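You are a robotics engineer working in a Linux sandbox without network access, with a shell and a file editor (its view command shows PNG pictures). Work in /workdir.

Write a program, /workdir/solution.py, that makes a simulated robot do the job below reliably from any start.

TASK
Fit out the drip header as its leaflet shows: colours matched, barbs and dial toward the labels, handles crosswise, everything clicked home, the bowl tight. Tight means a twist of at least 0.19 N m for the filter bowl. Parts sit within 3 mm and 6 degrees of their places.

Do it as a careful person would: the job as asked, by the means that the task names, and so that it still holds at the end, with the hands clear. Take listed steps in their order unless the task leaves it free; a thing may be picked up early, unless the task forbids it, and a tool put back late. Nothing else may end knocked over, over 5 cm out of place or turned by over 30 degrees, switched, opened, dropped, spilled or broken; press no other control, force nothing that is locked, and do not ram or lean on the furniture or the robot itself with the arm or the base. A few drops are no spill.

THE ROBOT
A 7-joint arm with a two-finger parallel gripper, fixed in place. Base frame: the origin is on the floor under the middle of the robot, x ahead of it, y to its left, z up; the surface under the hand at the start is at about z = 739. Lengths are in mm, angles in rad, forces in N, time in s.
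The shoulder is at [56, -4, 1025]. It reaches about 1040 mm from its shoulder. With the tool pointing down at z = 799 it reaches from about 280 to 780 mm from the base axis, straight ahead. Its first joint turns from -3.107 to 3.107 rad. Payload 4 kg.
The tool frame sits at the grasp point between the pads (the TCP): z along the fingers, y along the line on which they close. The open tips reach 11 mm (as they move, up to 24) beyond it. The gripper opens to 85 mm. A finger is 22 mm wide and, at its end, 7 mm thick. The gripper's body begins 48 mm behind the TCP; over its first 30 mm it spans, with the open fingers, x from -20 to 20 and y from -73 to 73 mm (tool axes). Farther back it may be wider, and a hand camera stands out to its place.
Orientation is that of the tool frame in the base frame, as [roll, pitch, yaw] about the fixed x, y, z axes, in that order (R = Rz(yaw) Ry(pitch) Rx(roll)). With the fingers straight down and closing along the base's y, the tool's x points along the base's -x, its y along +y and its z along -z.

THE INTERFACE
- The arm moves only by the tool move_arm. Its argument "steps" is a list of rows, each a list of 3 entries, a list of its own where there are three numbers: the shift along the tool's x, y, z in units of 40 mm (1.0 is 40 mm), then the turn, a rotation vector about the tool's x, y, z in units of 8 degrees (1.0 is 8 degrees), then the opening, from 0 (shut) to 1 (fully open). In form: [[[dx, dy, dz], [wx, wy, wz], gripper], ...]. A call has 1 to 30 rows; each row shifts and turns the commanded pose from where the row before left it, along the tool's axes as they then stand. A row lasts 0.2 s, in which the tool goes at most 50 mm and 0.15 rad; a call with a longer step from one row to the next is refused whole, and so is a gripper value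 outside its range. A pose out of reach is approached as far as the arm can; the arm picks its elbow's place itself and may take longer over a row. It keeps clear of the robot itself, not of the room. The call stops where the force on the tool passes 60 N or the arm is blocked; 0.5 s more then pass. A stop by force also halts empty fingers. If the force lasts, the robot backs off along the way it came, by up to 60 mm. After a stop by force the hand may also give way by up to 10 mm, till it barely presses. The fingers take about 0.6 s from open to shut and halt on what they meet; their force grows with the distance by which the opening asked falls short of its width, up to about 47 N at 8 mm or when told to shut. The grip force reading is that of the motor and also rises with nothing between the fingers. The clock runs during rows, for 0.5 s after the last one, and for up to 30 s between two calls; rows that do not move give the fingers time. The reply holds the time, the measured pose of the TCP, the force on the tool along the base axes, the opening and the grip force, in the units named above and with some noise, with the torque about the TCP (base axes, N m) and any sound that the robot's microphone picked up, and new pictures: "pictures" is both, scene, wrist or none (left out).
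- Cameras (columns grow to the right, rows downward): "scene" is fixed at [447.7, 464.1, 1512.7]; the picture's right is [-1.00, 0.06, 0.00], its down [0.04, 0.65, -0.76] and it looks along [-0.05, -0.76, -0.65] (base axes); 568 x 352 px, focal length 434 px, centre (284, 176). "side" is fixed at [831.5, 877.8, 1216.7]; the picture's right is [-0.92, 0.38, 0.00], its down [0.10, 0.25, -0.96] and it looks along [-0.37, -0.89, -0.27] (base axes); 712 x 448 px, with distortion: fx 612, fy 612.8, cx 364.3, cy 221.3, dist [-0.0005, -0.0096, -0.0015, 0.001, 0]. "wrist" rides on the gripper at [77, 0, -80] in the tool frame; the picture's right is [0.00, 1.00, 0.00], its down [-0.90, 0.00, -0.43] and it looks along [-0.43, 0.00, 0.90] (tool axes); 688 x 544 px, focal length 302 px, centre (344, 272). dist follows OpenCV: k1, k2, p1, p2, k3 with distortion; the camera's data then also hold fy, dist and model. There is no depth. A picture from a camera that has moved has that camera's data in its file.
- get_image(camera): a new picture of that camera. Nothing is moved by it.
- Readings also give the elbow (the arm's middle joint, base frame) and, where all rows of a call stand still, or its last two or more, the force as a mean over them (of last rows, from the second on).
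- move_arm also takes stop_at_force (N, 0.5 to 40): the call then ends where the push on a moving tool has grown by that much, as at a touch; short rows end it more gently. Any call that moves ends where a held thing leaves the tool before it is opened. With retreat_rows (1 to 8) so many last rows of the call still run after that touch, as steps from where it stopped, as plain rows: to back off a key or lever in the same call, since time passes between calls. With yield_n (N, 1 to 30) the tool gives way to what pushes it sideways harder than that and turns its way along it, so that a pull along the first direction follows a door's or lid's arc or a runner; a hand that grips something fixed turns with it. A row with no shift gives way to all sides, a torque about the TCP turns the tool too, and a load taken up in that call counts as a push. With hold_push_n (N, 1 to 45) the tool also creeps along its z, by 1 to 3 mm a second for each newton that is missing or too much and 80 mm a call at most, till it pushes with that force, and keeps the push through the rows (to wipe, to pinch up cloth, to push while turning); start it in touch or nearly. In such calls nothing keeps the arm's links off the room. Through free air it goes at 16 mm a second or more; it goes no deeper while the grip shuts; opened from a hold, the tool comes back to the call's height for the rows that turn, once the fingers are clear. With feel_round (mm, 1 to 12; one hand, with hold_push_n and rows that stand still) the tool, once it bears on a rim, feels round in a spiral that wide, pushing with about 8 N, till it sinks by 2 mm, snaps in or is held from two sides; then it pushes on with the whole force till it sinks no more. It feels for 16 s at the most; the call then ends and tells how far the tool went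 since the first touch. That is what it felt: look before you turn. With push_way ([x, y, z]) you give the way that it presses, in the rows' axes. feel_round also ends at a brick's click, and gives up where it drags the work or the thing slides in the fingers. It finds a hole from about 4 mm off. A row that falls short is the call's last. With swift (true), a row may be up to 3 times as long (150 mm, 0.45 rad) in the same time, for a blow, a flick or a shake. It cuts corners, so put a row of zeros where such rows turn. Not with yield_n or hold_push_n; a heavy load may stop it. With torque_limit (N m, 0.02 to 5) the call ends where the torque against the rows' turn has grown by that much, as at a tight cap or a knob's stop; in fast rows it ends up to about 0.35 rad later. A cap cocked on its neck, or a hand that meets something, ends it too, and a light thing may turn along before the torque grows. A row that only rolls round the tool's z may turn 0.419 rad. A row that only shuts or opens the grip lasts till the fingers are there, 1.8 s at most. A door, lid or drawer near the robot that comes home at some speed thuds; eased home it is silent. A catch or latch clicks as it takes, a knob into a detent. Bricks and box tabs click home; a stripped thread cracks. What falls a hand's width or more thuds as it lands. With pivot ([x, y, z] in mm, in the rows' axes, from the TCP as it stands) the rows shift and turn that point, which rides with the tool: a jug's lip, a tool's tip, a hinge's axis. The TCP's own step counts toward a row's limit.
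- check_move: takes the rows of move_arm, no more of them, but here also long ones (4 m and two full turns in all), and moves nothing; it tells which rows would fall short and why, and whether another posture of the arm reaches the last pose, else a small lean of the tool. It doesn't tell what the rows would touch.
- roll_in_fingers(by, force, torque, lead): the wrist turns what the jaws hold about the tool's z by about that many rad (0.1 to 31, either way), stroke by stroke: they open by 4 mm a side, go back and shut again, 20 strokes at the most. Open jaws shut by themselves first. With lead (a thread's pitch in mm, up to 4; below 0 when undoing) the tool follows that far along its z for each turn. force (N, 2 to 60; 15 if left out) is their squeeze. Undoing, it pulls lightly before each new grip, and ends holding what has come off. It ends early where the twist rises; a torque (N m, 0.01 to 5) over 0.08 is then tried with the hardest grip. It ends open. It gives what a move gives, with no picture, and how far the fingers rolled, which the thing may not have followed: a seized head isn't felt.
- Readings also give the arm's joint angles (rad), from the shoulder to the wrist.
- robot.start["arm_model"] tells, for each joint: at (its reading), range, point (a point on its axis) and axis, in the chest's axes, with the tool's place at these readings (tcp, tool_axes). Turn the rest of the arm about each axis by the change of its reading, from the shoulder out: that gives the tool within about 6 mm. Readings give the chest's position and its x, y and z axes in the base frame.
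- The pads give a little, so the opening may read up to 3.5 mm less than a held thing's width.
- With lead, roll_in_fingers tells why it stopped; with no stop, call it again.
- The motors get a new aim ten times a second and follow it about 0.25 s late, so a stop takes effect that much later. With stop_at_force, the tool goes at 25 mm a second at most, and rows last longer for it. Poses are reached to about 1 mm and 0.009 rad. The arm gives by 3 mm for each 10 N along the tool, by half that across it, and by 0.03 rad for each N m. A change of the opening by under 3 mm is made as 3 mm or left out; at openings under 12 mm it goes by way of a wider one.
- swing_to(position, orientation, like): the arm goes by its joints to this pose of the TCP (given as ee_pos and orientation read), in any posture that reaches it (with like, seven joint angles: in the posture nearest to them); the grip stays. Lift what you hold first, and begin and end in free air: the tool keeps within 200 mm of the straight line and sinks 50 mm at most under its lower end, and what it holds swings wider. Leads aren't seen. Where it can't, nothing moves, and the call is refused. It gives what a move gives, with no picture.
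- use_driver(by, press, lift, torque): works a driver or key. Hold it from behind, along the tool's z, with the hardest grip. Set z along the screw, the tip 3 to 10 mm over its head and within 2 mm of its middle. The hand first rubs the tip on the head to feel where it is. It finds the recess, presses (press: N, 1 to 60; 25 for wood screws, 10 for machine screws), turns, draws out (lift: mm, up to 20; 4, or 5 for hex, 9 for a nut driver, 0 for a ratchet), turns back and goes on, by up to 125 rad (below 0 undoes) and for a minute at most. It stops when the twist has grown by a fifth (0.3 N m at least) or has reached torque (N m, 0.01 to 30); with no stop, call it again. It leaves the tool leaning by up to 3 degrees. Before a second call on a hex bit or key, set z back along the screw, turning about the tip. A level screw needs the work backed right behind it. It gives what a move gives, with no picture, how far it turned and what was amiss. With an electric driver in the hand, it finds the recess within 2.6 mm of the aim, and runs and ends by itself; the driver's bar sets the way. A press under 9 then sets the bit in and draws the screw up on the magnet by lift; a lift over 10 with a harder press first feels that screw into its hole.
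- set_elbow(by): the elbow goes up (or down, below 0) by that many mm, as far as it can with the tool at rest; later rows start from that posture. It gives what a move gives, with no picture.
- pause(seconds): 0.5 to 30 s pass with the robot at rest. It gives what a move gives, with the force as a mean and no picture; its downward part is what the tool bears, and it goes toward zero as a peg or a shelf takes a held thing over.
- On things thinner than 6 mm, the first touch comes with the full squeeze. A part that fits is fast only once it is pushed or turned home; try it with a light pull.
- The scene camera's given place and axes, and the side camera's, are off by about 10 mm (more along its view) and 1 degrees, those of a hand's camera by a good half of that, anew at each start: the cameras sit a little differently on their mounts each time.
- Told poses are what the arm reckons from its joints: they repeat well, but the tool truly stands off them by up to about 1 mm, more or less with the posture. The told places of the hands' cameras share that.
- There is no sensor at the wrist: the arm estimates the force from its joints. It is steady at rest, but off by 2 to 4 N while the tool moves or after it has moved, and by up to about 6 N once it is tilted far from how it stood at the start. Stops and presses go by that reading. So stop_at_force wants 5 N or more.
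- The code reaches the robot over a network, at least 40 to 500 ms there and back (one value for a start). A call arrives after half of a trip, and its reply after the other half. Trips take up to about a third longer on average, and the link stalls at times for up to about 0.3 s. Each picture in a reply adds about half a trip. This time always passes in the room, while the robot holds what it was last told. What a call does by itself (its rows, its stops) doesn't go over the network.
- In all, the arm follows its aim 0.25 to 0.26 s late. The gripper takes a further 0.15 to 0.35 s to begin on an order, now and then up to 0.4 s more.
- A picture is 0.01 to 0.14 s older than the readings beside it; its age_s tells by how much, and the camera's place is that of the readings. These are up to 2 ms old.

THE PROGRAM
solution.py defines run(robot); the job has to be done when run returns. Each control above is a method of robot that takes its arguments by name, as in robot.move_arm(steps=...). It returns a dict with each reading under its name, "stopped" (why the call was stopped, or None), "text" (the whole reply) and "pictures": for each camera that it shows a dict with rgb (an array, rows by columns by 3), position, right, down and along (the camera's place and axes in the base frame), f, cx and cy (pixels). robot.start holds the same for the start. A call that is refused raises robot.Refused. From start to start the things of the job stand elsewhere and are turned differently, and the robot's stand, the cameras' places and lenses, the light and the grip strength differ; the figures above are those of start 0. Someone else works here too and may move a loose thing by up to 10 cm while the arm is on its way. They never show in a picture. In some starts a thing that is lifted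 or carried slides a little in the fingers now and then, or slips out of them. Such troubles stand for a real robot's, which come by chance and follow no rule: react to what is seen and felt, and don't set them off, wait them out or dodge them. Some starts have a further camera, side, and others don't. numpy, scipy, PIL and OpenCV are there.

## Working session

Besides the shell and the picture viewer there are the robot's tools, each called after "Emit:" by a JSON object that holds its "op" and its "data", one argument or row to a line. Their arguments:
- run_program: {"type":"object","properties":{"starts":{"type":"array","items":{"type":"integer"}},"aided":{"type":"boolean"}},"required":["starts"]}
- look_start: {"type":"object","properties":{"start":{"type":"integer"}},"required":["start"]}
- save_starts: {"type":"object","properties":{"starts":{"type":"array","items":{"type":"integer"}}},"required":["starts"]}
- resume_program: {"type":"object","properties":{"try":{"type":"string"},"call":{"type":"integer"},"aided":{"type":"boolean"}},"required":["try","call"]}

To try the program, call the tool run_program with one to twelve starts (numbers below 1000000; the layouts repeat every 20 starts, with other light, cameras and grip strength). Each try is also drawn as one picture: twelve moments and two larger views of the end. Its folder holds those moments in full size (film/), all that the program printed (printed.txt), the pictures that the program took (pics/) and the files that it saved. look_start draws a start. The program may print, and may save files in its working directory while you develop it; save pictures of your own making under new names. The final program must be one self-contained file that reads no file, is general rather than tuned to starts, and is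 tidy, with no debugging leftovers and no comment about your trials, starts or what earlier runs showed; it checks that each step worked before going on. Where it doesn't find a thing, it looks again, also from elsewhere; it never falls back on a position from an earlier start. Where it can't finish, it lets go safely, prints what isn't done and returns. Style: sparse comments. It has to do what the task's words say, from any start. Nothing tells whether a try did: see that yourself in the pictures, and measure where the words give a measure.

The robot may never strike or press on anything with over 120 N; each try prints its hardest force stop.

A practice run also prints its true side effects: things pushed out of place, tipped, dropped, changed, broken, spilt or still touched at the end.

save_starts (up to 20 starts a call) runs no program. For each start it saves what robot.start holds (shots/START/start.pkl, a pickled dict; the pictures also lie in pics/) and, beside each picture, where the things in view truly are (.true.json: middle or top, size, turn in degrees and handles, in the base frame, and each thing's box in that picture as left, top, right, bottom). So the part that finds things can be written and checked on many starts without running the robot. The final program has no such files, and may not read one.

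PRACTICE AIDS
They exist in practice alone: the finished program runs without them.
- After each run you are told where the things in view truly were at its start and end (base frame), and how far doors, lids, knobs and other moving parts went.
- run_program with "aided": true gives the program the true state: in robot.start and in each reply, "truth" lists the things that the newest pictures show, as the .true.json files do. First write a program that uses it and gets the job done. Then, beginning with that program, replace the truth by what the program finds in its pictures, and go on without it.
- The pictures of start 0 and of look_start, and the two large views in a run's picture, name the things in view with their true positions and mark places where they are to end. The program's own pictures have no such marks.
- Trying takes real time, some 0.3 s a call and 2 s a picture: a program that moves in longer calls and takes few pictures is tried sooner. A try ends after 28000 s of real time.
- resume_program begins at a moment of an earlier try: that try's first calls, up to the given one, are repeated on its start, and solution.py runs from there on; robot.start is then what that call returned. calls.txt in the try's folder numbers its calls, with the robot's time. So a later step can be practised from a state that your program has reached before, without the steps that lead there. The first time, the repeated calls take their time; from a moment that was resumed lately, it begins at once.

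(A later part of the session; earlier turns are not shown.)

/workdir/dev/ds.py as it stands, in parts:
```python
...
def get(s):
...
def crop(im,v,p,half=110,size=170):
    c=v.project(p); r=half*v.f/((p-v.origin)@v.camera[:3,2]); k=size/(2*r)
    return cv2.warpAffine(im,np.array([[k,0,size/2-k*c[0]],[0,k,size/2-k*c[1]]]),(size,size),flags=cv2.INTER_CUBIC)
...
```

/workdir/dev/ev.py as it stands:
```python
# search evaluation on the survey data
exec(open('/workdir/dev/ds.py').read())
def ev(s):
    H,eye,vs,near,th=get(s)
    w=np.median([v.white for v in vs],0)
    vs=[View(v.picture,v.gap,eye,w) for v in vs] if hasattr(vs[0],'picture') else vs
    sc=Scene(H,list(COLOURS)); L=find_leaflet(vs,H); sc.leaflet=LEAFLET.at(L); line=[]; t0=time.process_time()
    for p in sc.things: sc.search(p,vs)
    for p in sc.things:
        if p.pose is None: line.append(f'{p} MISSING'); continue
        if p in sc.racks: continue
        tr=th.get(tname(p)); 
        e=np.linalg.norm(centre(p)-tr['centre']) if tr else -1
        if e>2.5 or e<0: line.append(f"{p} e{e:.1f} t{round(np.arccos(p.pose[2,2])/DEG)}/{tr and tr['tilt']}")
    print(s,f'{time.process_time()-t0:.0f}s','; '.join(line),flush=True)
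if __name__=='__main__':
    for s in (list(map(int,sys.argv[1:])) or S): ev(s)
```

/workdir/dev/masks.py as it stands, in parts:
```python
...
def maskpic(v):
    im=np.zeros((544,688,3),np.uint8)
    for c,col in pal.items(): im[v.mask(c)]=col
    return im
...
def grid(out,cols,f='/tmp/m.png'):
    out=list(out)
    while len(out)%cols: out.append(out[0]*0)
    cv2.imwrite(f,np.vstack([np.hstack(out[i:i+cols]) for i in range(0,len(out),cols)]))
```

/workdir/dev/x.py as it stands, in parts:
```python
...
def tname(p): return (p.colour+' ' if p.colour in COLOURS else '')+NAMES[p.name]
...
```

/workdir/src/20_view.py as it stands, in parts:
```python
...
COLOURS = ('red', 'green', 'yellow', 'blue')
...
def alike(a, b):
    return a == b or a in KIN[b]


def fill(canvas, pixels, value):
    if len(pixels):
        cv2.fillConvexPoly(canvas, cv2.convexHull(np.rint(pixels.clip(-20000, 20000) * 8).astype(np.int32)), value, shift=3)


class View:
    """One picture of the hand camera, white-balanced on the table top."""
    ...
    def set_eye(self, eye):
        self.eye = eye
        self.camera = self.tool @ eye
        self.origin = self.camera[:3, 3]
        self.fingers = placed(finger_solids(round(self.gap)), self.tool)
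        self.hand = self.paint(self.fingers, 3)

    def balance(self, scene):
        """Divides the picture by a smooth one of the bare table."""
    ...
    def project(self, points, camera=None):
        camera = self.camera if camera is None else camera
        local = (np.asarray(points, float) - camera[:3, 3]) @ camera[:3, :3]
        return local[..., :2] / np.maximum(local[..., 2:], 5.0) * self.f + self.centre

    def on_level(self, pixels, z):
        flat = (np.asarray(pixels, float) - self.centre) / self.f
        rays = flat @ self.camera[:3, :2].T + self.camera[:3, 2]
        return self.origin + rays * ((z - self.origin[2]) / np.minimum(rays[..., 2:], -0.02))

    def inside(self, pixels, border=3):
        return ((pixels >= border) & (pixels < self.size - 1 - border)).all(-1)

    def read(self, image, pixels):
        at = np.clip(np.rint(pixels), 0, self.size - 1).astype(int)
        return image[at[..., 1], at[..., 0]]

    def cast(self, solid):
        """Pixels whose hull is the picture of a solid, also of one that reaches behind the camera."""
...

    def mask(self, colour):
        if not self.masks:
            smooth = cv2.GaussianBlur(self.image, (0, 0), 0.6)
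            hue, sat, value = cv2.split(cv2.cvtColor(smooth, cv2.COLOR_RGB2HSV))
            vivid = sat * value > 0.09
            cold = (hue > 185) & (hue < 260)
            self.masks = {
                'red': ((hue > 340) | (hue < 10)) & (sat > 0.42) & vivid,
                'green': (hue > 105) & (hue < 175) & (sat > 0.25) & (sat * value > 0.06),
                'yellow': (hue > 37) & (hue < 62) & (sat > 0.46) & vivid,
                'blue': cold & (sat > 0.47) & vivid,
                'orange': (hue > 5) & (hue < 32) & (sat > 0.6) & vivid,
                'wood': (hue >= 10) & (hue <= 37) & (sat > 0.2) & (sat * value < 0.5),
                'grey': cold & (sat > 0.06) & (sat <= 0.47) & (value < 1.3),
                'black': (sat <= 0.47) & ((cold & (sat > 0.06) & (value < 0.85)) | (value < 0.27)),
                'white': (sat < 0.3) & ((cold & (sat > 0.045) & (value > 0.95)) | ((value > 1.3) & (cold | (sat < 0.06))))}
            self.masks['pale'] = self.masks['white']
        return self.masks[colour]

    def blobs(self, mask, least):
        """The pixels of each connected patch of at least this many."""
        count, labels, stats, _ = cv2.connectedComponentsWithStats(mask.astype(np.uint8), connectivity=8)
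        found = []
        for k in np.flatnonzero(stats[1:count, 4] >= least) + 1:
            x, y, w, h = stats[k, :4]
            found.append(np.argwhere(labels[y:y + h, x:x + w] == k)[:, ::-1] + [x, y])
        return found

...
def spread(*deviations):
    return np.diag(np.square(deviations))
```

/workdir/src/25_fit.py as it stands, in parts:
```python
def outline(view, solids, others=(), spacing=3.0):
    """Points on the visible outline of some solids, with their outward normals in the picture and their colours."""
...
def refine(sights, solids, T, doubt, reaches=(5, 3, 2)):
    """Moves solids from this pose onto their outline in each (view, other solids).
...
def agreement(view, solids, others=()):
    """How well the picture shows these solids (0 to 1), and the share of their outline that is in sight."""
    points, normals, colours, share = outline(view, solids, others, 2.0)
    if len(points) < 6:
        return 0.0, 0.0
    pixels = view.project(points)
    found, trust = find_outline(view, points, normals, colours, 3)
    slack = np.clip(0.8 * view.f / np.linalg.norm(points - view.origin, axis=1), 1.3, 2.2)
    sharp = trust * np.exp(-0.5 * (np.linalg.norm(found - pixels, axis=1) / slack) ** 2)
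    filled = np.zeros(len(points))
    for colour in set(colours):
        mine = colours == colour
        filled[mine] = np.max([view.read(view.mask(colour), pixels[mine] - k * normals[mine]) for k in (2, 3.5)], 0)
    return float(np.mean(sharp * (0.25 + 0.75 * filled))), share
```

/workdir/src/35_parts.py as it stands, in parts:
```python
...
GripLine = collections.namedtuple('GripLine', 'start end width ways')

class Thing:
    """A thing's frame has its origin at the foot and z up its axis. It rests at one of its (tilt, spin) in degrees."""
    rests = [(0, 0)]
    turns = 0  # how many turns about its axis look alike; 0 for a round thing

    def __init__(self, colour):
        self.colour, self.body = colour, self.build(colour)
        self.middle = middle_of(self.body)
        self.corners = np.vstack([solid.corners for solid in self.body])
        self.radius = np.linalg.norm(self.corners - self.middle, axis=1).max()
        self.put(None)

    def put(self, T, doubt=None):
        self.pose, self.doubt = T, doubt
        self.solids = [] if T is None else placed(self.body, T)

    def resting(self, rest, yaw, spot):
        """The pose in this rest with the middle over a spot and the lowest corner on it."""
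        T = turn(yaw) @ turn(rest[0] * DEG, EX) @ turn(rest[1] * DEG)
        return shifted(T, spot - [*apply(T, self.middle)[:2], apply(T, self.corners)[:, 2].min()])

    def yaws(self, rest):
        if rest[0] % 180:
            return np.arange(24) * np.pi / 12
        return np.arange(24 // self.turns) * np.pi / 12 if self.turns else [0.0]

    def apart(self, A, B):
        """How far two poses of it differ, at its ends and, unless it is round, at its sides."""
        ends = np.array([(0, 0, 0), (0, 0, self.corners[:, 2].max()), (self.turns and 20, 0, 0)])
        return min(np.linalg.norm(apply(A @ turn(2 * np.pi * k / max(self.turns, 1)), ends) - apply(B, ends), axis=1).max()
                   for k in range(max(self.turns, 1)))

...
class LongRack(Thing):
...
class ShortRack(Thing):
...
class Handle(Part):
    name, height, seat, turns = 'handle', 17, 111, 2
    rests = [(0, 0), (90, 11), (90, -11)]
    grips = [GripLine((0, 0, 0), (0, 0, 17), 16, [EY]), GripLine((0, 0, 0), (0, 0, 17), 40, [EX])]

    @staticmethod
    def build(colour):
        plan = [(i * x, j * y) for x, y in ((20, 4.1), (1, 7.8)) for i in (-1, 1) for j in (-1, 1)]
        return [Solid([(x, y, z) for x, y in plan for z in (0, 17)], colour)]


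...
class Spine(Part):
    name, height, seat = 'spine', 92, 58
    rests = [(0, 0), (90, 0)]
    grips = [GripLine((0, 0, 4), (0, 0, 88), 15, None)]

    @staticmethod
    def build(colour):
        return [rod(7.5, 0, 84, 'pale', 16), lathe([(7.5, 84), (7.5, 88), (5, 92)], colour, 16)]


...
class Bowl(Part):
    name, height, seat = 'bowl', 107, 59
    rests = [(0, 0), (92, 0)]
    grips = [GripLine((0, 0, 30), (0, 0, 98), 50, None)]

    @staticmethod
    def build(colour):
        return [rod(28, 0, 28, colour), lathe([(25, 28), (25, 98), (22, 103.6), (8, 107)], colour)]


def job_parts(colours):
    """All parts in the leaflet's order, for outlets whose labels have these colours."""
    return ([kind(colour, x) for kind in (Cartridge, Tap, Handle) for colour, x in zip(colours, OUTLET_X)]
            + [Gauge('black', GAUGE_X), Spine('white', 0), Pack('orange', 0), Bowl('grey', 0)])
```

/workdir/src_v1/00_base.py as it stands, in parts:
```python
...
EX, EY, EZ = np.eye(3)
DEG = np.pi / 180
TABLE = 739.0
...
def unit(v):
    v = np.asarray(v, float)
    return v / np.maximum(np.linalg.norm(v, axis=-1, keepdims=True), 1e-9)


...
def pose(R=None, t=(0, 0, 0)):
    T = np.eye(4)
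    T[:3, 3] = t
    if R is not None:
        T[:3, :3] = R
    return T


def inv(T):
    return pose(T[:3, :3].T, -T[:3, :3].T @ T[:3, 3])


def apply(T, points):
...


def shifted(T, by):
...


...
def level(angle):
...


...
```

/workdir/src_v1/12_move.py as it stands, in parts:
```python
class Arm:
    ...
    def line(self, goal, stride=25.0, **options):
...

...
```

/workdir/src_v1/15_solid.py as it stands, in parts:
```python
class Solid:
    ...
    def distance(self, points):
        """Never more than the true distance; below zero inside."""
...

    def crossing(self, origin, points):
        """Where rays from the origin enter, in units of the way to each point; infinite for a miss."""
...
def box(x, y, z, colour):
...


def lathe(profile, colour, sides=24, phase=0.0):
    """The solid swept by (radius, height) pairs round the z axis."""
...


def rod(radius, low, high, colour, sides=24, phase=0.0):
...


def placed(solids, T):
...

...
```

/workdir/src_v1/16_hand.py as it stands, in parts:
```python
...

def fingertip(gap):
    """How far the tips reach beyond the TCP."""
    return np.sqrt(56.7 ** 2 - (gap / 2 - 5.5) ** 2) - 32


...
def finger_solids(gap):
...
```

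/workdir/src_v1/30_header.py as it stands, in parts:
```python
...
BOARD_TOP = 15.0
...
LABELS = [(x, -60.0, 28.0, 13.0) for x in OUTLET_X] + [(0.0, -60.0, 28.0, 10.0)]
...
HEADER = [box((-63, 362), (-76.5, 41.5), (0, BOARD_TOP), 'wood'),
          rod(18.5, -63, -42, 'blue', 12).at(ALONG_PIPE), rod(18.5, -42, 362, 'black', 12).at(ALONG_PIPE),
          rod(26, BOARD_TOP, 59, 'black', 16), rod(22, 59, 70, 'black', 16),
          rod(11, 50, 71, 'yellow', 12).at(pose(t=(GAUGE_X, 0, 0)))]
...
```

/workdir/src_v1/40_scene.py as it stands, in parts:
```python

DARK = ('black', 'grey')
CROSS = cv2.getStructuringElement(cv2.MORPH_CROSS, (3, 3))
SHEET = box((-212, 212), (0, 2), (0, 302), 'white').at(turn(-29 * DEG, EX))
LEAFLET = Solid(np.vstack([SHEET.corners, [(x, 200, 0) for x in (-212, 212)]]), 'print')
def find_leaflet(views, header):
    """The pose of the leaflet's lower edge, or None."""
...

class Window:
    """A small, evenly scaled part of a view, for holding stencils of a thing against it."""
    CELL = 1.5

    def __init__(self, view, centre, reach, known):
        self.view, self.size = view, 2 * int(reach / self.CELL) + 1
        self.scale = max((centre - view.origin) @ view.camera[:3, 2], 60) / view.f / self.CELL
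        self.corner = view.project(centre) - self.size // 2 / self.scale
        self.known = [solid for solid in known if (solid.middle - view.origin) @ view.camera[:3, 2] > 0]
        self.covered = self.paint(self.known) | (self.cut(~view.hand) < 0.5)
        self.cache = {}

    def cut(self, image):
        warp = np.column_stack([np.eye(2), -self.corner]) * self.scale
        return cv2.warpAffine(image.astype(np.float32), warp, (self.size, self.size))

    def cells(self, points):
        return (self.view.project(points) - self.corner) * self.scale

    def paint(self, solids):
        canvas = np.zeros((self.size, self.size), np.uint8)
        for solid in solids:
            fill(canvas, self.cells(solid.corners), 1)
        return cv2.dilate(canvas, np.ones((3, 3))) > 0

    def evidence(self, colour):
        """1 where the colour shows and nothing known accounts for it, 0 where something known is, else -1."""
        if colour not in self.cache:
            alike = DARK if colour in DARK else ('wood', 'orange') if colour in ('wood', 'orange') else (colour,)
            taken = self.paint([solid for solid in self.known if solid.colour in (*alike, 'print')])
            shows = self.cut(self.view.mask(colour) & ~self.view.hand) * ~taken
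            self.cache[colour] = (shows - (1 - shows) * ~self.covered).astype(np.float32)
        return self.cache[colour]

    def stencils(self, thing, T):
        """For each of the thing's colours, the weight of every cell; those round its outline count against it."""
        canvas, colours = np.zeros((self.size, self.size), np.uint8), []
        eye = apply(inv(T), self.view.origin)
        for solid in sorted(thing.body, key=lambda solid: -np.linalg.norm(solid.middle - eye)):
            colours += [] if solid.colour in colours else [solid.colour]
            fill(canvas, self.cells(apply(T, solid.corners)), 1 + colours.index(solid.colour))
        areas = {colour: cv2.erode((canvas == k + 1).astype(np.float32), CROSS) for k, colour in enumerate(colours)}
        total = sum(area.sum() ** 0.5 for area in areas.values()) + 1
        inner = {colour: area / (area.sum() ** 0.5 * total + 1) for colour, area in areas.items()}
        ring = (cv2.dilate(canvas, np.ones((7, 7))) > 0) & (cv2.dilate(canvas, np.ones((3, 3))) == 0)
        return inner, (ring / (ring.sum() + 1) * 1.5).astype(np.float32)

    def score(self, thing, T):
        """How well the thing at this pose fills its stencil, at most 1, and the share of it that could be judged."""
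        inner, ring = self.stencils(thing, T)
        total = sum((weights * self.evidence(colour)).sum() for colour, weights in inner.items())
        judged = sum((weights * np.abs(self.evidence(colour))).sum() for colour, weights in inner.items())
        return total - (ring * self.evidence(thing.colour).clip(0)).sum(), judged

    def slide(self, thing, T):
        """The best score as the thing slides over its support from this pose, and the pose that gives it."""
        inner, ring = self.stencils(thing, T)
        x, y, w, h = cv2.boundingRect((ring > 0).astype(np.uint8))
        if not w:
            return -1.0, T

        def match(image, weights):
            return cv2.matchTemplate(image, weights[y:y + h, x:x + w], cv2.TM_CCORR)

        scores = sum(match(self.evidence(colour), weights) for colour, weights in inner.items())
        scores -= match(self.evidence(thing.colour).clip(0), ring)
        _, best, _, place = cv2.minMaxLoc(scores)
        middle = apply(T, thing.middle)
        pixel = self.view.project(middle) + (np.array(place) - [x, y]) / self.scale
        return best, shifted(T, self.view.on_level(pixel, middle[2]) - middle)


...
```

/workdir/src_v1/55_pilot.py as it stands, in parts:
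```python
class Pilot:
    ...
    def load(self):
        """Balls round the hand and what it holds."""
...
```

View /tmp/m.png

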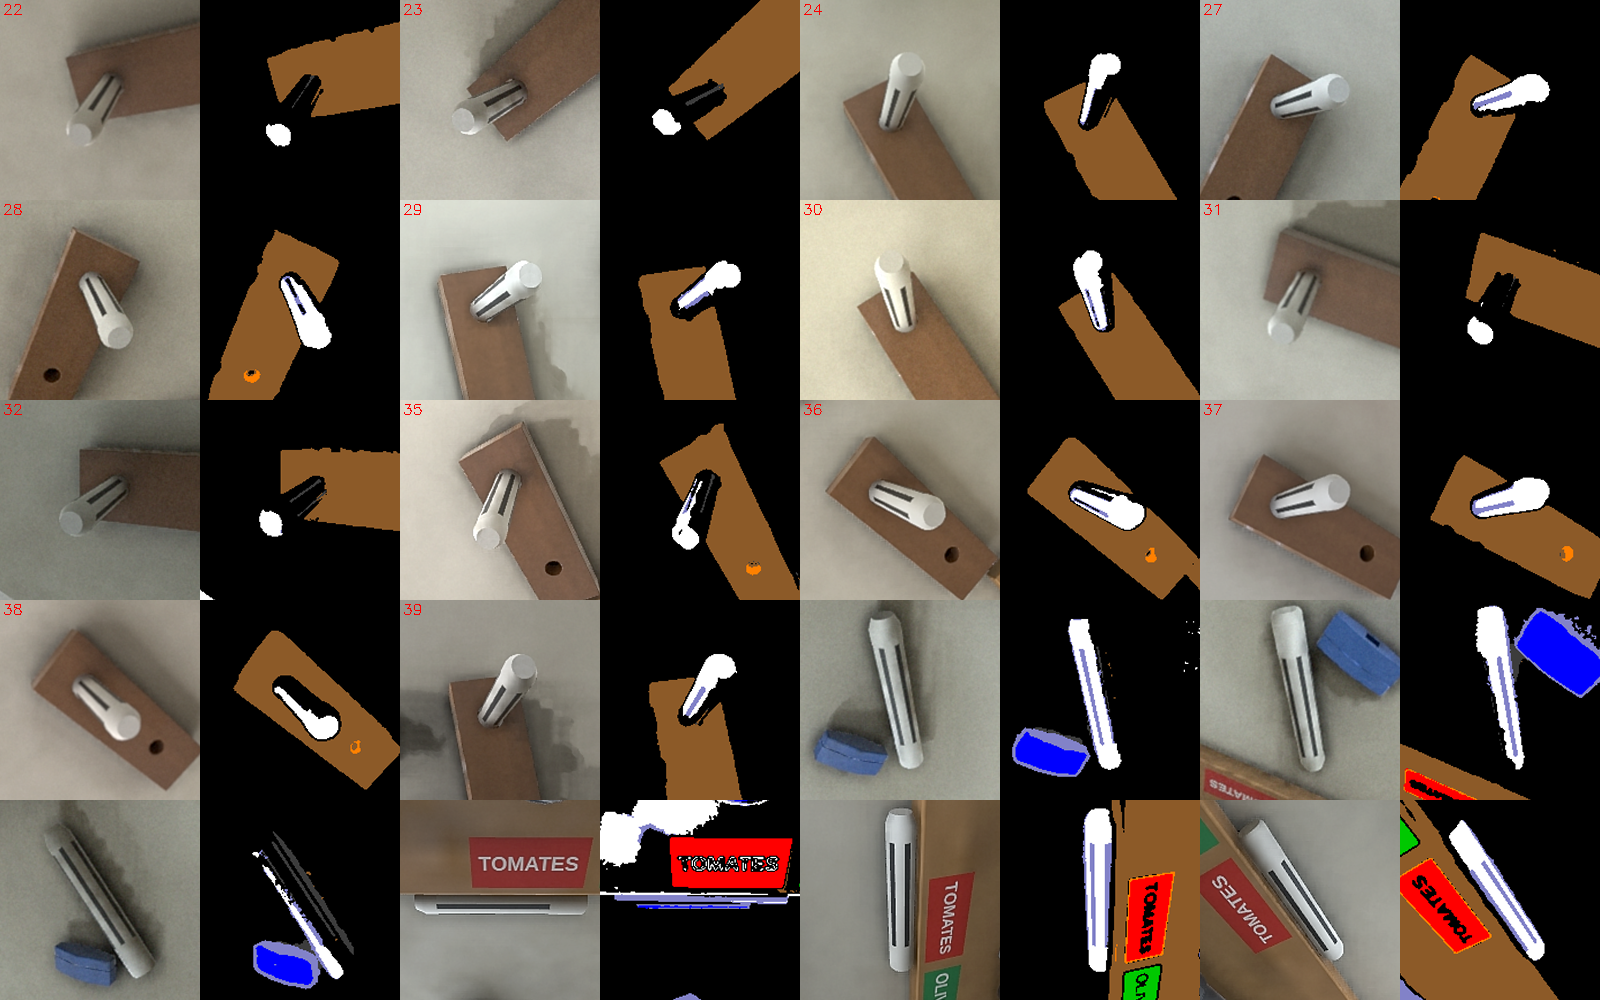

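```bash
cd /workdir; python3 - <<'E'
p='src/35_parts.py'; s=open(p).read()
s=s.replace("return [rod(7.5, 0, 84, 'pale', 16), lathe([(7.5, 84), (7.5, 88), (5, 92)], colour, 16)]","return [lathe([(7.5, 0), (7.5, 87), (5, 91.9)], 'pale', 16), rod(5, 91.9, 92, colour, 16)]")
s=s.replace("""    turns = 0  # how many turns about its axis look alike; 0 for a round thing
""","""    turns = 0  # how many turns about its axis look alike; 0 for a round thing
    least = 0.5  # the score from which it counts as found
""")
s=s.replace("""    name, height, seat = 'spine', 92, 58
""","""    name, height, seat, least = 'spine', 92, 58, 0.3
""")
s=s.replace("""    def yaws(self, rest):
        if rest[0] % 180:
            return np.arange(24) * np.pi / 12
        return np.arange(24 // self.turns) * np.pi / 12 if self.turns else [0.0]
""","""    def yaws(self, rest):
        count = 24 if rest[0] % 180 else 24 // self.turns if self.turns else 1
        return np.arange(count) * np.pi / 12
""")
open(p,'w').write(s)
p='src/40_scene.py'; s=open(p).read()
s=s.replace("DARK = ('black', 'grey')\n","")
a=s.index("class Window"); 
s=s[:a]+'''class Window:
    """A small, evenly scaled part of a view, for holding stencils of a thing against it."""

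    def __init__(self, view, thing, centre, reach, known):
        cell = max(1.2, thing.radius / 28)
        self.view, self.thing, self.size = view, thing, 2 * int(reach / cell) + 1
        self.scale = max((centre - view.origin) @ view.camera[:3, 2], 60) / view.f / cell
        self.corner = view.project(centre) - self.size // 2 / self.scale
        self.open = ~self.paint(known) & (self.cut(~view.hand) > 0.5)
        self.evidence = {}  # 1 where a colour shows and nothing known accounts for it, 0 where it may be hidden, else -1
        for colour in {solid.colour for solid in thing.body}:
            taken = self.paint([solid for solid in known if alike(solid.colour, colour) or solid.colour == 'print'])
            shows = self.cut(view.mask(colour) & ~view.hand) * ~taken
            self.evidence[colour] = (shows - (1 - shows) * self.open * (0.1 if colour == 'pale' else 1)).astype(np.float32)

    def cut(self, image):
        warp = np.column_stack([np.eye(2), -self.corner]) * self.scale
        return cv2.warpAffine(image.view(np.uint8) * np.uint8(255), warp, (self.size, self.size)) / 255

    def paint(self, solids):
        canvas = np.zeros((self.size, self.size), np.uint8)
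        for solid in solids:
            fill(canvas, (self.view.cast(solid) - self.corner) * self.scale, 1)
        return cv2.dilate(canvas, np.ones((3, 3))) > 0

    def stencils(self, T):
        """For each of the thing's colours, the weight of every cell; and of those round its outline."""
        canvas, colours = np.zeros((self.size, self.size), np.uint8), list(self.evidence)
        eye = apply(inv(T), self.view.origin)
        for solid in sorted(self.thing.body, key=lambda solid: -np.linalg.norm(solid.middle - eye)):
            cells = (self.view.project(apply(T, solid.corners)) - self.corner) * self.scale
            fill(canvas, cells, 1 + colours.index(solid.colour))
        areas = {colour: cv2.erode((canvas == k + 1).astype(np.float32), CROSS) for k, colour in enumerate(colours)}
        total = sum(area.sum() ** 0.5 for area in areas.values()) + 1
        inner = {colour: area / (area.sum() ** 0.5 * total + 1) for colour, area in areas.items()}
        ring = (cv2.dilate(canvas, np.ones((7, 7))) > 0) & (cv2.dilate(canvas, np.ones((3, 3))) == 0)
        return inner, (ring / (ring.sum() + 1) * 1.5).astype(np.float32)

    def score(self, T):
        """How well the thing at this pose fills its stencil, at most 1, and the share of it that is in sight."""
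        inner, ring = self.stencils(T)
        total, judged, seen = (sum((weights * image(self.evidence[colour])).sum() for colour, weights in inner.items())
                               for image in (np.positive, np.abs, lambda evidence: evidence != 0))
        spill = (ring * self.evidence[self.thing.colour].clip(0)).sum()
        return total / (judged + 1e-6) - spill / (seen + 0.05), seen

    def slide(self, T):
        """The best score as the thing slides over its support from this pose, and the pose that gives it."""
        inner, ring = self.stencils(T)
        x, y, w, h = cv2.boundingRect((ring > 0).astype(np.uint8))
        if not w:
            return -1.0, T

        def match(image, weights):
            return cv2.matchTemplate(image, weights[y:y + h, x:x + w], cv2.TM_CCORR)

        scores = sum(match(self.evidence[colour], weights) for colour, weights in inner.items())
        _, best, _, place = cv2.minMaxLoc(scores - match(self.evidence[self.thing.colour].clip(0), ring))
        middle = apply(T, self.thing.middle)
        pixel = self.view.project(middle) + (np.array(place) - [x, y]) / self.scale
        return best, shifted(T, self.view.on_level(pixel, middle[2]) - middle)

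    def best_yaws(self, rest, spot):
        """The best (score, pose) in one rest, and for a round thing that lies, the best the other way round."""
        def at(yaw):
            return *self.slide(self.thing.resting(rest, yaw, spot)), yaw

        def score(option):
            return option[0]

        options = [at(yaw) for yaw in self.thing.yaws(rest)]
        best = max(options, key=score)
        for option in [best] + ([at(best[2] + np.pi)] if rest[0] % 180 and not self.thing.turns else []):
            for step in (5 * DEG, 2 * DEG) if len(options) > 1 and option[0] > -0.1 else ():
                option = max(option, at(option[2] - step), at(option[2] + step), key=score)
            yield option[:2]


class Scene:
    """What is known of the things on the table."""
    ORDER = (LongRack, ShortRack, Pack, Tap, Bowl, Gauge, Spine, Handle, Cartridge)

    def __init__(self, header, colours):
        self.header, self.parts, self.white = header, job_parts(colours), None
        self.racks = [LongRack('wood'), ShortRack('wood')]
        self.things = sorted(self.racks + self.parts, key=lambda thing: self.ORDER.index(type(thing)))
        self.fixed = placed(HEADER, header)
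        self.labels = [box((x - a, x + a), (y - b, y + b), (BOARD_TOP, BOARD_TOP + 0.1), colour).at(header)
                       for (x, y, a, b), colour in zip(LABELS, [*colours, 'white'])]
        self.leaflet = box((-200, 560), (140, 500), (0, 275), 'print').at(header)
        self.bounds = [box((800, 900), (-900, 600), (-100, 900), 'print').at(header),
                       box((-900, 900), (520, 600), (-100, 900), 'print').at(header)]

    def solids(self, *without):
        return self.fixed + [self.leaflet] + [s for thing in self.things if thing not in without for s in thing.solids]

    def on_table(self, spots, margin=0):
        flat = apply(inv(self.header), spots)[..., :2]
        return ((flat > np.array([-490, -325]) + margin) & (flat < np.array([785, 480]) - margin)).all(-1)

    def support(self, spot):
        """The spot on the board, rack or table under this one."""
        for solid in [self.fixed[0]] + [solid for rack in self.racks for solid in rack.solids]:
            if solid.distance(np.array([*spot[:2], TABLE + 8])) < -3:
                return np.array([*spot[:2], solid.corners[:, 2].max()])
        return np.array([*spot[:2], TABLE])

    def sights(self, thing, T, views):
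        """The nearest views that have this pose in them, each with all else that it shows."""
        middle, others = apply(T, thing.middle), self.solids(thing) + self.labels
        near = sorted((view for view in views if view.inside(view.project(middle), 8)
                       and not view.read(view.hand, view.project(middle))),
                      key=lambda view: np.linalg.norm(middle - view.origin))
        return [(view, others + view.fingers) for view in near[:4]]

    @staticmethod
    def judge(thing, T, sights):
        """How well the views bear out this pose, up to 1, and how many whole views of it they amount to."""
        middle, scores, shares, weights = apply(T, thing.middle), [], [], []
        for view, others in sights:
            region, seen = Window(view, thing, middle, 1.4 * thing.radius + 8, others).score(T)
            ray = view.origin - middle
            scores.append(0.65 * region + 0.35 * agreement(view, placed(thing.body, T), others)[0])
            shares.append(seen)
            weights.append(max(ray[2], 20) / np.linalg.norm(ray) ** 3)
        weights = np.array(shares) * weights / max(weights, default=1)
        return weights @ scores / (weights.sum() + 0.05), sum(shares)

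    def patches(self, thing, view):
        """Patches of the thing's colour that nothing known accounts for: (pixels, their spots just over the table)."""
        known = [s for s in self.solids(thing) + self.labels if alike(s.colour, thing.colour) or s.colour == 'print']
        fresh = view.mask(thing.colour) & ~view.hand & ~view.paint(known, 2)
        for pixels in view.blobs(cv2.morphologyEx(fresh.astype(np.uint8), cv2.MORPH_OPEN, np.ones((3, 3))), 20):
            flat = view.on_level(pixels, TABLE + 15)
            pixel = np.linalg.norm(flat.mean(0) - view.origin) / view.f
            if self.on_table(flat.mean(0)) and pixel < 2.2 and len(pixels) * pixel ** 2 > 0.4 * thing.least * thing.radius ** 1.8:
                yield pixels, flat

    def guesses(self, thing, view):
        """Rough poses of the thing in a view, with their scores."""
        known = self.solids(thing) + self.labels
        for pixels, flat in self.patches(thing, view):
            centre = flat.mean(0)
            extent = min(np.linalg.norm(flat - centre, axis=1).max(), 70)
            window = Window(view, thing, centre, 1.3 * thing.radius + 0.7 * extent + 12, known)
            for rest in thing.rests:
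                height = apply(thing.resting(rest, 0, TABLE * EZ), thing.middle)[2]
                yield from window.best_yaws(rest, self.support(view.on_level(pixels.mean(0), height)))

    def polish(self, thing, T, views, slack=4.0):
        """The (score, pose, doubt) of the thing near this pose."""
        sights, tip = self.sights(thing, T, views), 0.003 if abs(T[2, 2]) > 0.999 else 0.15
        T, doubt = refine(sights, thing.body, T, spread(slack, slack, 0.2 + 12 * tip, tip, tip, 0.15))
        score, seen = self.judge(thing, T, sights)
        return score if seen > 0.35 else 0.0, T, doubt

    def search(self, thing, views, older=(), known=()):
        """The best (score, pose, doubt) of a thing that these views show; older views and known poses help."""
        rack, views_too = self.racks[1].pose, [*views, *older]
        if isinstance(thing, Spine) and rack is not None:
            in_rack = [self.polish(thing, pose(t=apply(rack, (x, 0, 6))), views_too, 0.7) for x in (-40, 40)]
            if max(score for score, *_ in in_rack) > thing.least:
                return max(in_rack, key=lambda option: option[0])
        guesses = sorted((guess for view in views for guess in self.guesses(thing, view)), key=lambda guess: -guess[0])
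        tried = list(known)
        for score, T in guesses:
            if score > max(0.1, guesses[0][0] - 0.35) and len(tried) < 8 and all(thing.apart(T, other) > 6 for other in tried):
                tried.append(T)
        return max((self.polish(thing, T, views_too) for T in tried), key=lambda option: option[0], default=(0.0, None, None))
'''
open(p,'w').write(s)
p='dev/ev.py'; s=open(p).read()
s=s.replace("""    w=np.median([v.white for v in vs],0)
    vs=[View(v.picture,v.gap,eye,w) for v in vs] if hasattr(vs[0],'picture') else vs
    sc=Scene(H,list(COLOURS)); L=find_leaflet(vs,H); sc.leaflet=LEAFLET.at(L); line=[]; t0=time.process_time()
    for p in sc.things: sc.search(p,vs)
""","""    sc=mk(s,H,vs); line=[]; t0=time.process_time()
    for p in sc.things:
        p.score,T,d=sc.search(p,vs)
        if p.score>p.least: p.put(T,d)
""").replace("def ev(s):","""def mk(s,H,vs):
    sc=Scene(H,list(COLOURS))
    for v in vs: v.balance(sc)
    sc.white=np.median([v.white for v in vs],0)
    for v in vs: v.balance(sc)
    L=find_leaflet(vs,H); sc.leaflet=LEAFLET.at(L); return sc
def ev(s):""").replace("line.append(f'{p} MISSING')","line.append(f'{p} MISSING {p.score:.2f}')").replace("""        if p in sc.racks: continue""","""        if p.score<p.least+.1: line.append(f'{p} low {p.score:.2f}')
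        if p in sc.racks: continue""").replace("""    print(s,f'""","""    pickle.dump((H,eye,sc.white,sc.leaflet.corners,{str(p):(p.pose,p.doubt) for p in sc.things}),open(f'/workdir/dev/scene_{s}.pkl','wb'))
    print(s,f'""")
open(p,'w').write(s)
E
cat > dev/ev.sh <<'E'
export OMP_NUM_THREADS=1 OPENBLAS_NUM_THREADS=1; cd /workdir; (python3 dev/ev.py 0 5 6 10 13 14 21 22 23 24 27 > /tmp/e1.txt 2>&1 &  python3 dev/ev.py 28 29 30 31 32 35 36 37 38 39 > /tmp/e2.txt 2>&1; wait); cat /tmp/e1.txt /tmp/e2.txt
E
bash dev/ev.sh
```

```text
0 21s disc pack MISSING 0.47
5 23s bowl low 0.59; blue cartridge MISSING 0.45
6 20s 
10 25s yellow cartridge MISSING 0.50
13 17s green tap e4.5 t93/90
14 19s 
21 21s long rack low 0.54; bowl e2.5 t92/92
22 21s long rack low 0.55
23 24s long rack MISSING 0.38; bowl low 0.54
24 20s long rack low 0.53; bowl low 0.55; yellow cartridge MISSING 0.00
27 22s long rack low 0.54; bowl MISSING 0.36
28 27s 
29 24s long rack MISSING 0.41; bowl low 0.51; spine e2.9 t0/0; yellow cartridge low 0.54
30 29s green tap e2.6 t90/90
31 23s long rack MISSING 0.44; yellow tap e15.1 t92/90
32 22s long rack low 0.60
35 22s long rack MISSING 0.49; short rack low 0.53; bowl MISSING 0.41
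36 21s 
37 23s long rack low 0.57; yellow cartridge MISSING 0.34
38 22s long rack low 0.54; green tap e2.9 t91/90; yellow cartridge e2.6 t0/0
39 23s long rack low 0.52; green tap e12.1 t90/90; bowl MISSING 0.31; red cartridge MISSING 0.44
```

```bash
cd /workdir; cat > dev/show.py <<'E'
# show.py "start:thing" ... : best candidate overlay in its sights
exec(open('/workdir/dev/ev.py').read().split("if __name__")[0])
def over(v,p,T,half,size=170):
    c=apply(T,p.middle); im=crop(gam(v,0.75),v,c,half,size); m=crop(maskpic(v),v,c,half,size)
    px=v.project(c); k=size/(2*half*v.f/((c-v.origin)@v.camera[:3,2]))
    for so in placed(p.body,T):
        h=cv2.convexHull((((v.project(so.corners)-px)*k+size/2)*8).astype(np.int32)); cv2.polylines(m,[h],True,(255,0,255),1,cv2.LINE_AA,3)
    return np.hstack([im,m])
if __name__=='__main__':
  out=[]
  for a in sys.argv[1:]:
    s,n=a.split(':'); s=int(s); H,eye,vs,near,th=get(s); sc=mk(s,H,vs)
    for t in sc.things: t.put(*pickle.load(open(f'dev/scene_{s}.pkl','rb'))[4][str(t)])
    p={str(t):t for t in sc.things}[n]; score,T,d=sc.search(p,vs)
    if T is None: T=p.resting((0,0),0,np.array([*th[tname(p)]['centre'][:2],TABLE]))
    row=[]
    for v,o in sc.sights(p,T,vs):
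        r,seen=Window(v,p,apply(T,p.middle),1.4*p.radius+8,o).score(T); e=agreement(v,placed(p.body,T),o)[0]
        im=over(v,p,T,p.radius*1.3+12); cv2.putText(im,f'{s} r{r:.2f} s{seen:.2f} e{e:.2f}',(2,14),0,0.45,(0,0,255),1); row.append(im)
    out+=row+[row[0]*0]*(4-len(row))
  grid(out,4)
E
python3 dev/show.py '23:long rack' '31:long rack' '27:bowl' '39:bowl' '0:disc pack' '5:blue cartridge'
```

```text
(no output)
```

View /tmp/m.png

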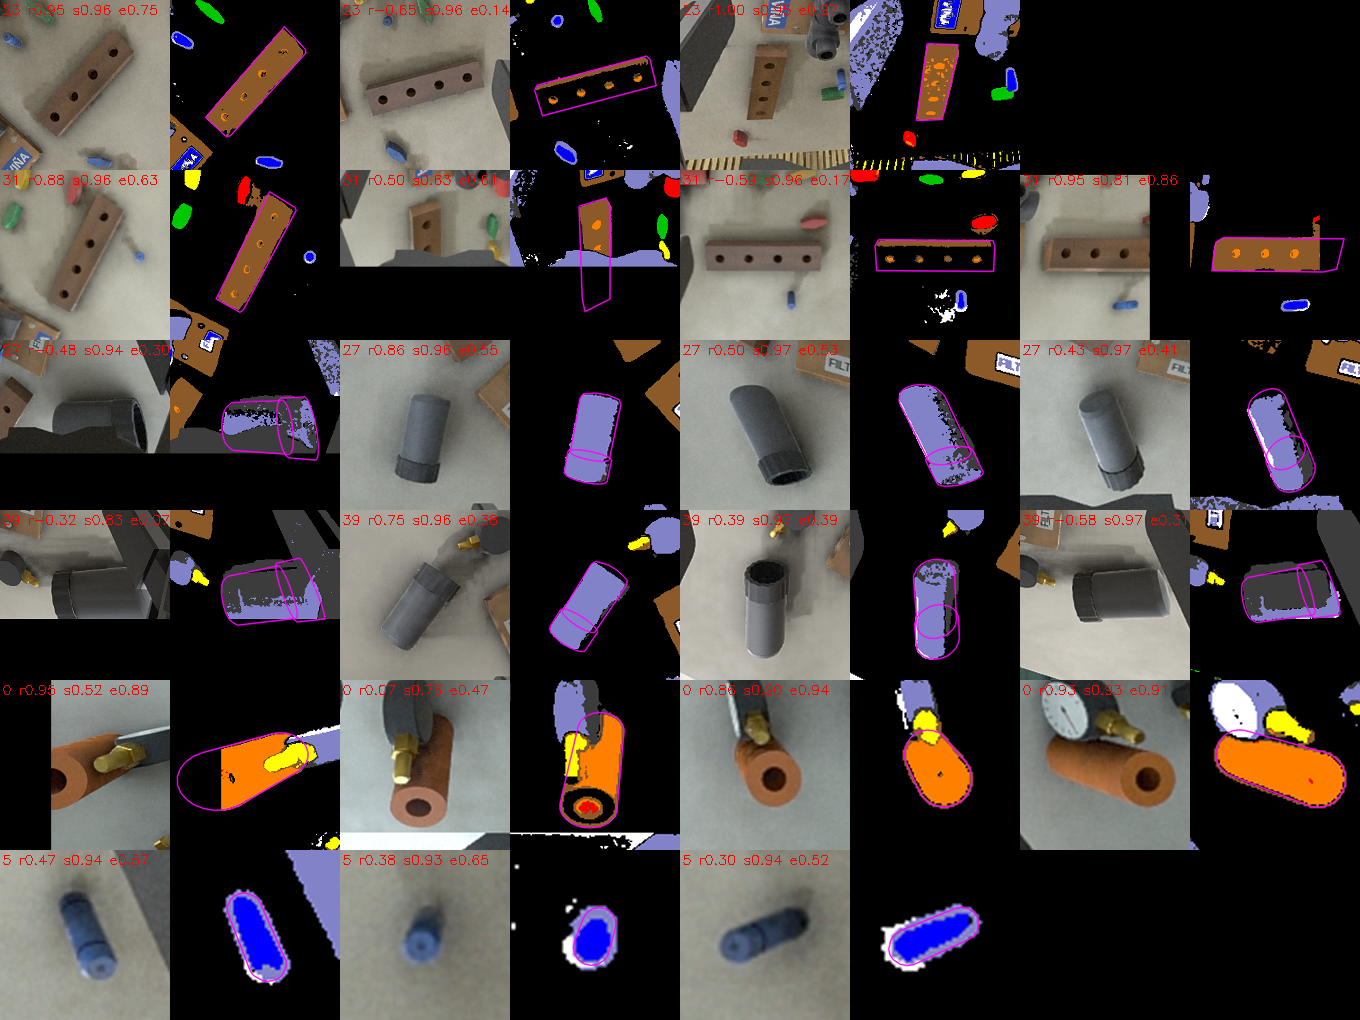

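```bash
cd /workdir; python3 - <<'E'
p='src/20_view.py'; s=open(p).read()
a=s.index("    def mask"); b=s.index("    def blobs")
s=s[:a]+'''    def mask(self, colour, loose=False):
        """Where a material plainly shows; if loose, where it may lie in glare or shade."""
        if not self.masks:
            hue, sat, value = cv2.split(cv2.cvtColor(cv2.GaussianBlur(self.image, (0, 0), 0.6), cv2.COLOR_RGB2HSV))
            vivid, cold = sat * value > 0.09, (hue > 185) & (hue < 260)
            red, green, yellow = (hue > 340) | (hue < 10), (hue > 105) & (hue < 175), (hue > 37) & (hue < 62)
            brown = (hue >= 10) & (hue <= 37)
            grey = cold & (sat > 0.06) & (sat <= 0.47) & (value < 1.3)
            black = (sat <= 0.47) & ((cold & (sat > 0.06) & (value < 0.85)) | (value < 0.27))
            white = (sat < 0.3) & ((cold & (sat > 0.045) & (value > 0.95)) | ((value > 1.3) & (cold | (sat < 0.06))))
            dull = grey | black | ((sat < 0.12) & (value < 0.7))
            masks = {'red': (red & (sat > 0.42) & vivid, red & (sat > 0.2)),
                     'green': (green & (sat > 0.25) & (sat * value > 0.06), (hue > 90) & (hue < 190) & (sat > 0.1)),
                     'yellow': (yellow & (sat > 0.46) & vivid, (hue > 30) & (hue < 66) & (sat > 0.27)),
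                     'blue': (cold & (sat > 0.47) & vivid, cold & (sat > 0.25)),
                     'orange': ((hue > 5) & (hue < 32) & (sat > 0.6) & vivid, (red | brown) & (sat > 0.3)),
                     'wood': (brown & (sat > 0.2) & (sat * value < 0.5), (red | (hue < 25)) & (sat > 0.07)),
                     'grey': (grey, dull), 'black': (black, dull),
                     'white': (white, (sat < 0.12) & cold), 'pale': (white, (sat < 0.22) | grey)}
            self.masks = {name: sure.view(np.uint8) + (sure | maybe) for name, (sure, maybe) in masks.items()}
        return self.masks[colour] > 1 - loose

'''+s[b:]
s=s.replace("placed(finger_solids(round(self.gap)), self.tool)","placed([*finger_solids(round(self.gap)), PALM], self.tool)")
open(p,'w').write(s)
p='src/16_hand.py'; s=open(p).read()
s=s.replace("""float)


def fingertip""","""float)
PALM = box((-32, 32), (-38, 38), (-90, -53), 'black')


def fingertip""")
open(p,'w').write(s)
p='src/25_fit.py'; s=open(p).read()
s=s.replace("view.read(view.mask(colour), pixels[mine] - k * normals[mine])","view.read(view.mask(colour, loose=True), pixels[mine] - k * normals[mine])")
open(p,'w').write(s)
p='src/40_scene.py'; s=open(p).read()
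s=s.replace("""        self.evidence = {}  # 1 where a colour shows and nothing known accounts for it, 0 where it may be hidden, else -1
""","""        self.evidence = {}  # 1 where a colour shows and nothing known accounts for it, -1 where it is plainly missing
""")
s=s.replace("""            shows = self.cut(view.mask(colour) & ~view.hand) * ~taken
            self.evidence[colour] = (shows - (1 - shows) * self.open * (0.1 if colour == 'pale' else 1)).astype(np.float32)
""","""            shows, missing = self.cut(view.mask(colour) & ~view.hand), self.cut(~view.mask(colour, loose=True))
            self.evidence[colour] = (shows * ~taken - missing * self.open).astype(np.float32)
""")
s=s.replace("""        total, judged, seen = (sum((weights * image(self.evidence[colour])).sum() for colour, weights in inner.items())
                               for image in (np.positive, np.abs, lambda evidence: evidence != 0))
        spill = (ring * self.evidence[self.thing.colour].clip(0)).sum()
        return total / (judged + 1e-6) - spill / (seen + 0.05), seen
""","""        total, judged, seen = (sum((weights * image(self.evidence[colour])).sum() for colour, weights in inner.items())
                               for image in (np.positive, np.abs, lambda evidence: self.open | (evidence > 0)))
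        spill = (ring * self.evidence[self.thing.colour].clip(0)).sum()
        return total / (0.9 * judged + 0.1 * seen + 1e-6) - spill / (seen + 0.05), seen
""")
s=s.replace("""            scores.append(0.65 * region + 0.35 * agreement(view, placed(thing.body, T), others)[0])
""","""            edges = agreement(view, placed(thing.body, T), others)[0]
            scores.append(0.6 * region + 0.4 * edges + 0.1 * right_way_round(view, thing, T, others))
""")
open(p,'w').write(s)
p='src/25_fit.py'; s=open(p).read()
s+='''

def right_way_round(view, thing, T, others):
    """Whether the thing is dark where it should be, from -1 to 1; 0 where that can't be seen."""
    if not thing.shading:
        return 0.0
    means = []
    for points, normals in thing.shading[:2]:
        points = apply(T, points)
        seen = ((unit(view.origin - points) * (normals @ T[:3, :3].T)).sum(1) > 0.4) & view.inside(view.project(points))
        for solid in others:
            if seen.any() and np.linalg.norm(np.cross(unit(points[0] - view.origin), solid.middle - view.origin)) < solid.radius + 60:
                seen &= solid.crossing(view.origin, points) > 1
        if seen.mean() < 0.12:
            return 0.0
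        means.append(view.read(view.image, view.project(points[seen])).mean())
    return np.tanh((np.log((means[1] + 0.01) / (means[0] + 0.01)) - thing.shading[2]) / 0.12)
'''
open(p,'w').write(s)
p='src/35_parts.py'; s=open(p).read()
s=s.replace("""

class Thing:""","""

def band(radius, low, high):
    \"\"\"Points on a band round the z axis, and their normals.\"\"\"
    normals = np.array([level(a) for a in np.arange(0, 2 * np.pi, 0.06)])
    return radius * normals + np.resize(np.linspace(low, high, 4), len(normals))[:, None] * EZ, normals


def underside(xs, ys):
    return np.array(list(itertools.product(xs, ys, [0]))), -EZ


class Thing:""")
s=s.replace("""    least = 0.5  # the score from which it counts as found
""","""    least = 0.5  # the score from which it counts as found
    shading = None  # a dark patch, a light one and the least log ratio between them, to tell one end from the other
""")
s=s.replace("""    rests = [(0, 0), (90, 11), (90, -11)]
""","""    rests = [(0, 0), (90, 11), (90, -11), (180, 0)]
    shading = underside((-1.5, 0, 1.5), (-1.5, 0, 1.5)), underside((-13, -9, 9, 13), (-1.5, 1.5)), 0.2
""")
s=s.replace("""    grips = [GripLine((0, 0, 4), (0, 0, 88), 15, None)]""","""    shading = band(7.5, 13, 18), band(7.5, 74, 79), 0.0
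    grips = [GripLine((0, 0, 4), (0, 0, 88), 15, None)]""")
s=s.replace("""    grips = [GripLine((0, 0, 30), (0, 0, 98), 50, None)]""","""    shading = band(28, 10, 24), band(25, 80, 95), 0.0
    grips = [GripLine((0, 0, 30), (0, 0, 98), 50, None)]""")
open(p,'w').write(s)
E
cat > /tmp/a.py <<'E'
exec(open('/workdir/dev/ds.py').read())
out=[]
def ov(v):
    im=gam(v,0.5).copy(); cs,_=cv2.findContours(v.hand.astype(np.uint8),cv2.RETR_LIST,cv2.CHAIN_APPROX_NONE); cv2.drawContours(im,cs,-1,(255,0,255),1); return im[200:]
for s in (27,39,32,22): out.append(ov(get(s)[2][4]))
pics=pickle.load(open(f'/workdir/runs/004_start5/data.pkl','rb'))[1]; eye=get(5)[1]
print([(t,round(g)) for t,g,p,T in pics])
fs=[(g,p) for t,g,p,T in pics if t=='finger']
for g,p in fs[1::max(len(fs)//4,1)][:4]: out.append(ov(View(p,g,eye)))
grid(out,2)
E
python3 /tmp/a.py
```

```text
[('find', 85), ('survey', 85), ('survey', 85), ('survey', 85), ('survey', 85), ('calib', 85), ('calib', 85), ('calib', 85), ('calib', 85), ('finger', 85), ('finger', 51), ('finger', 21), ('finger', 0)]
```

View /tmp/m.png

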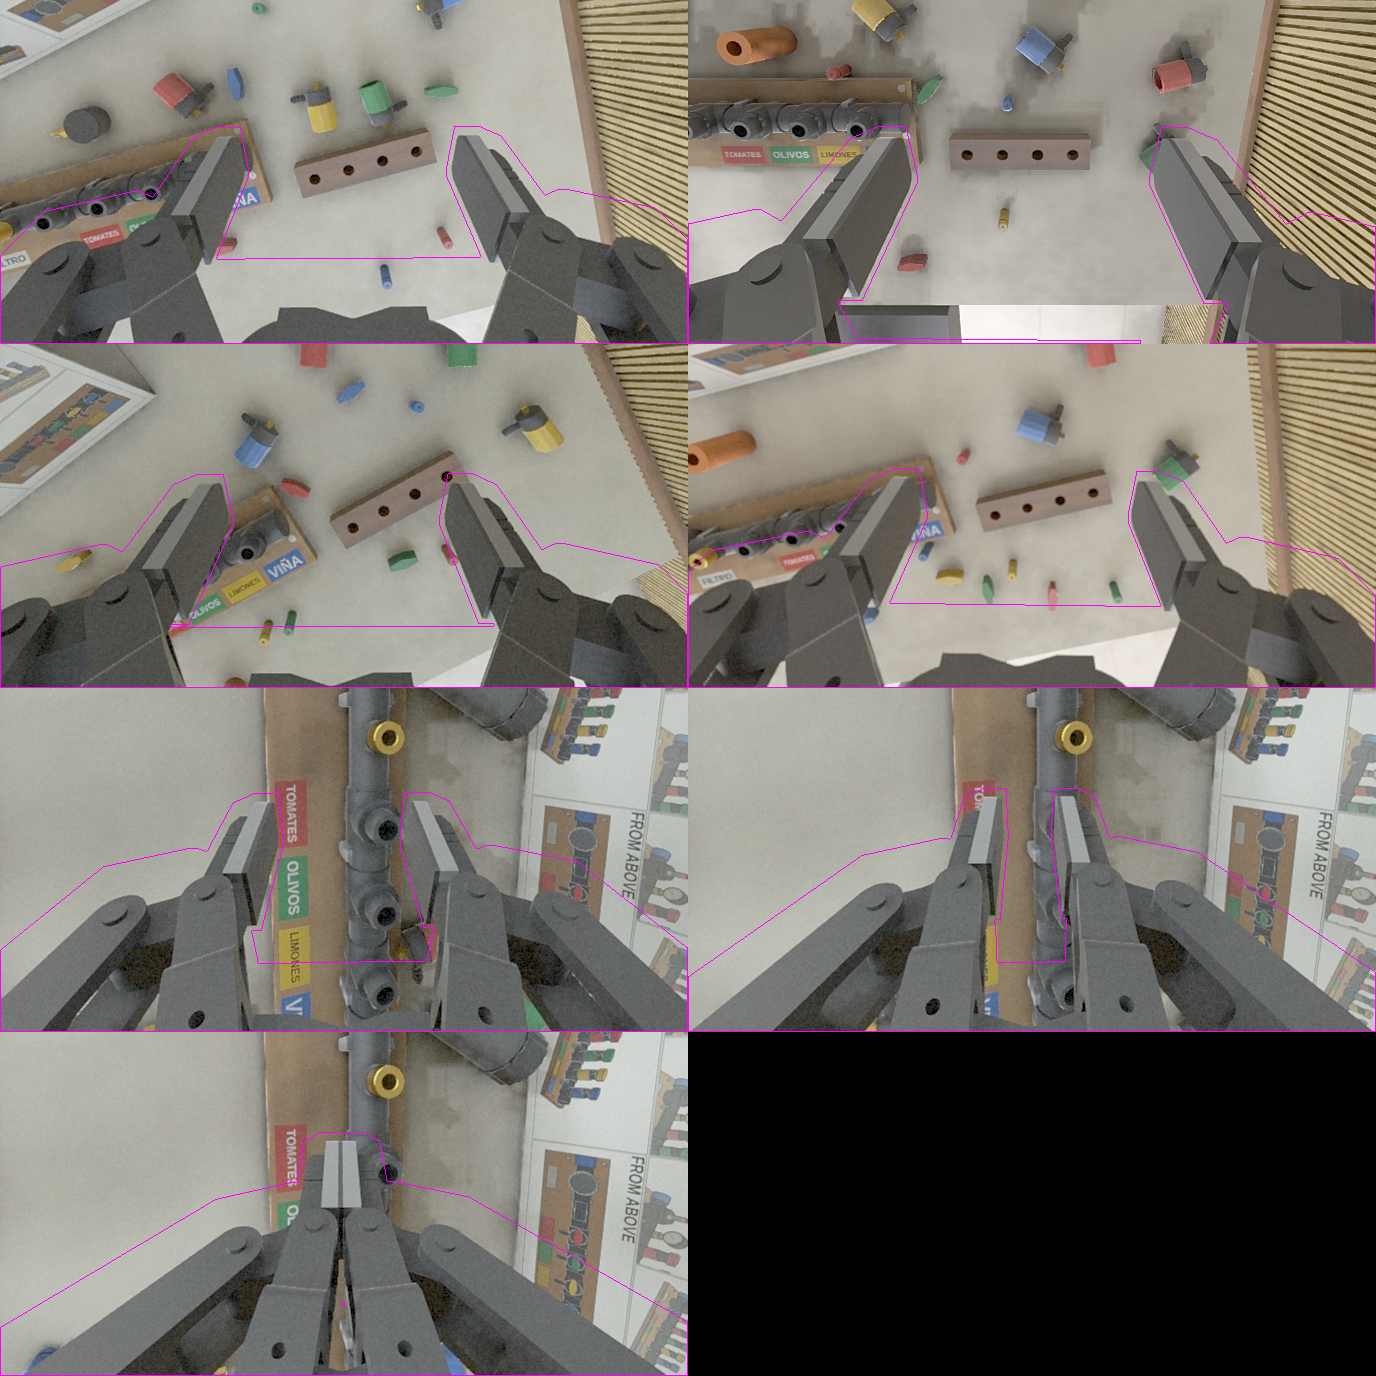

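```bash
cd /workdir; sed -i 's/(-90, -53)/(-90, -58)/' src/16_hand.py; bash dev/ev.sh
```

```text
0 22s 
5 22s 
6 20s 
10 24s green tap e12.8 t90/90
13 17s green tap e5.0 t91/90
14 25s 
21 22s bowl e2.5 t92/92
22 23s red tap e5.1 t92/90; green tap e11.3 t89/90
23 27s 
24 21s 
Traceback (most recent call last):
  File "/workdir/dev/ev.py", line 25, in <module>
    for s in (list(map(int,sys.argv[1:])) or S): ev(s)
                                                 ~~^^^
  File "/workdir/dev/ev.py", line 11, in ev
    sc=mk(s,H,vs); line=[]; t0=time.process_time()
  File "/workdir/dev/ev.py", line 8, in mk
    L=find_leaflet(vs,H); sc.leaflet=LEAFLET.at(L); return sc
                                     ~~~~~~~~~~^^^
  File "<string>", line 248, in at
  File "<string>", line 51, in apply
TypeError: 'NoneType' object is not subscriptable
28 22s 
29 23s spine e2.9 t0/0
30 21s 
31 23s yellow tap e15.8 t90/90
32 23s 
35 22s 
36 23s 
37 24s yellow cartridge MISSING 0.39
38 22s green tap e2.9 t91/90; yellow cartridge e2.6 t0/0
39 23s green tap e12.1 t91/90; red cartridge MISSING 0.49
```

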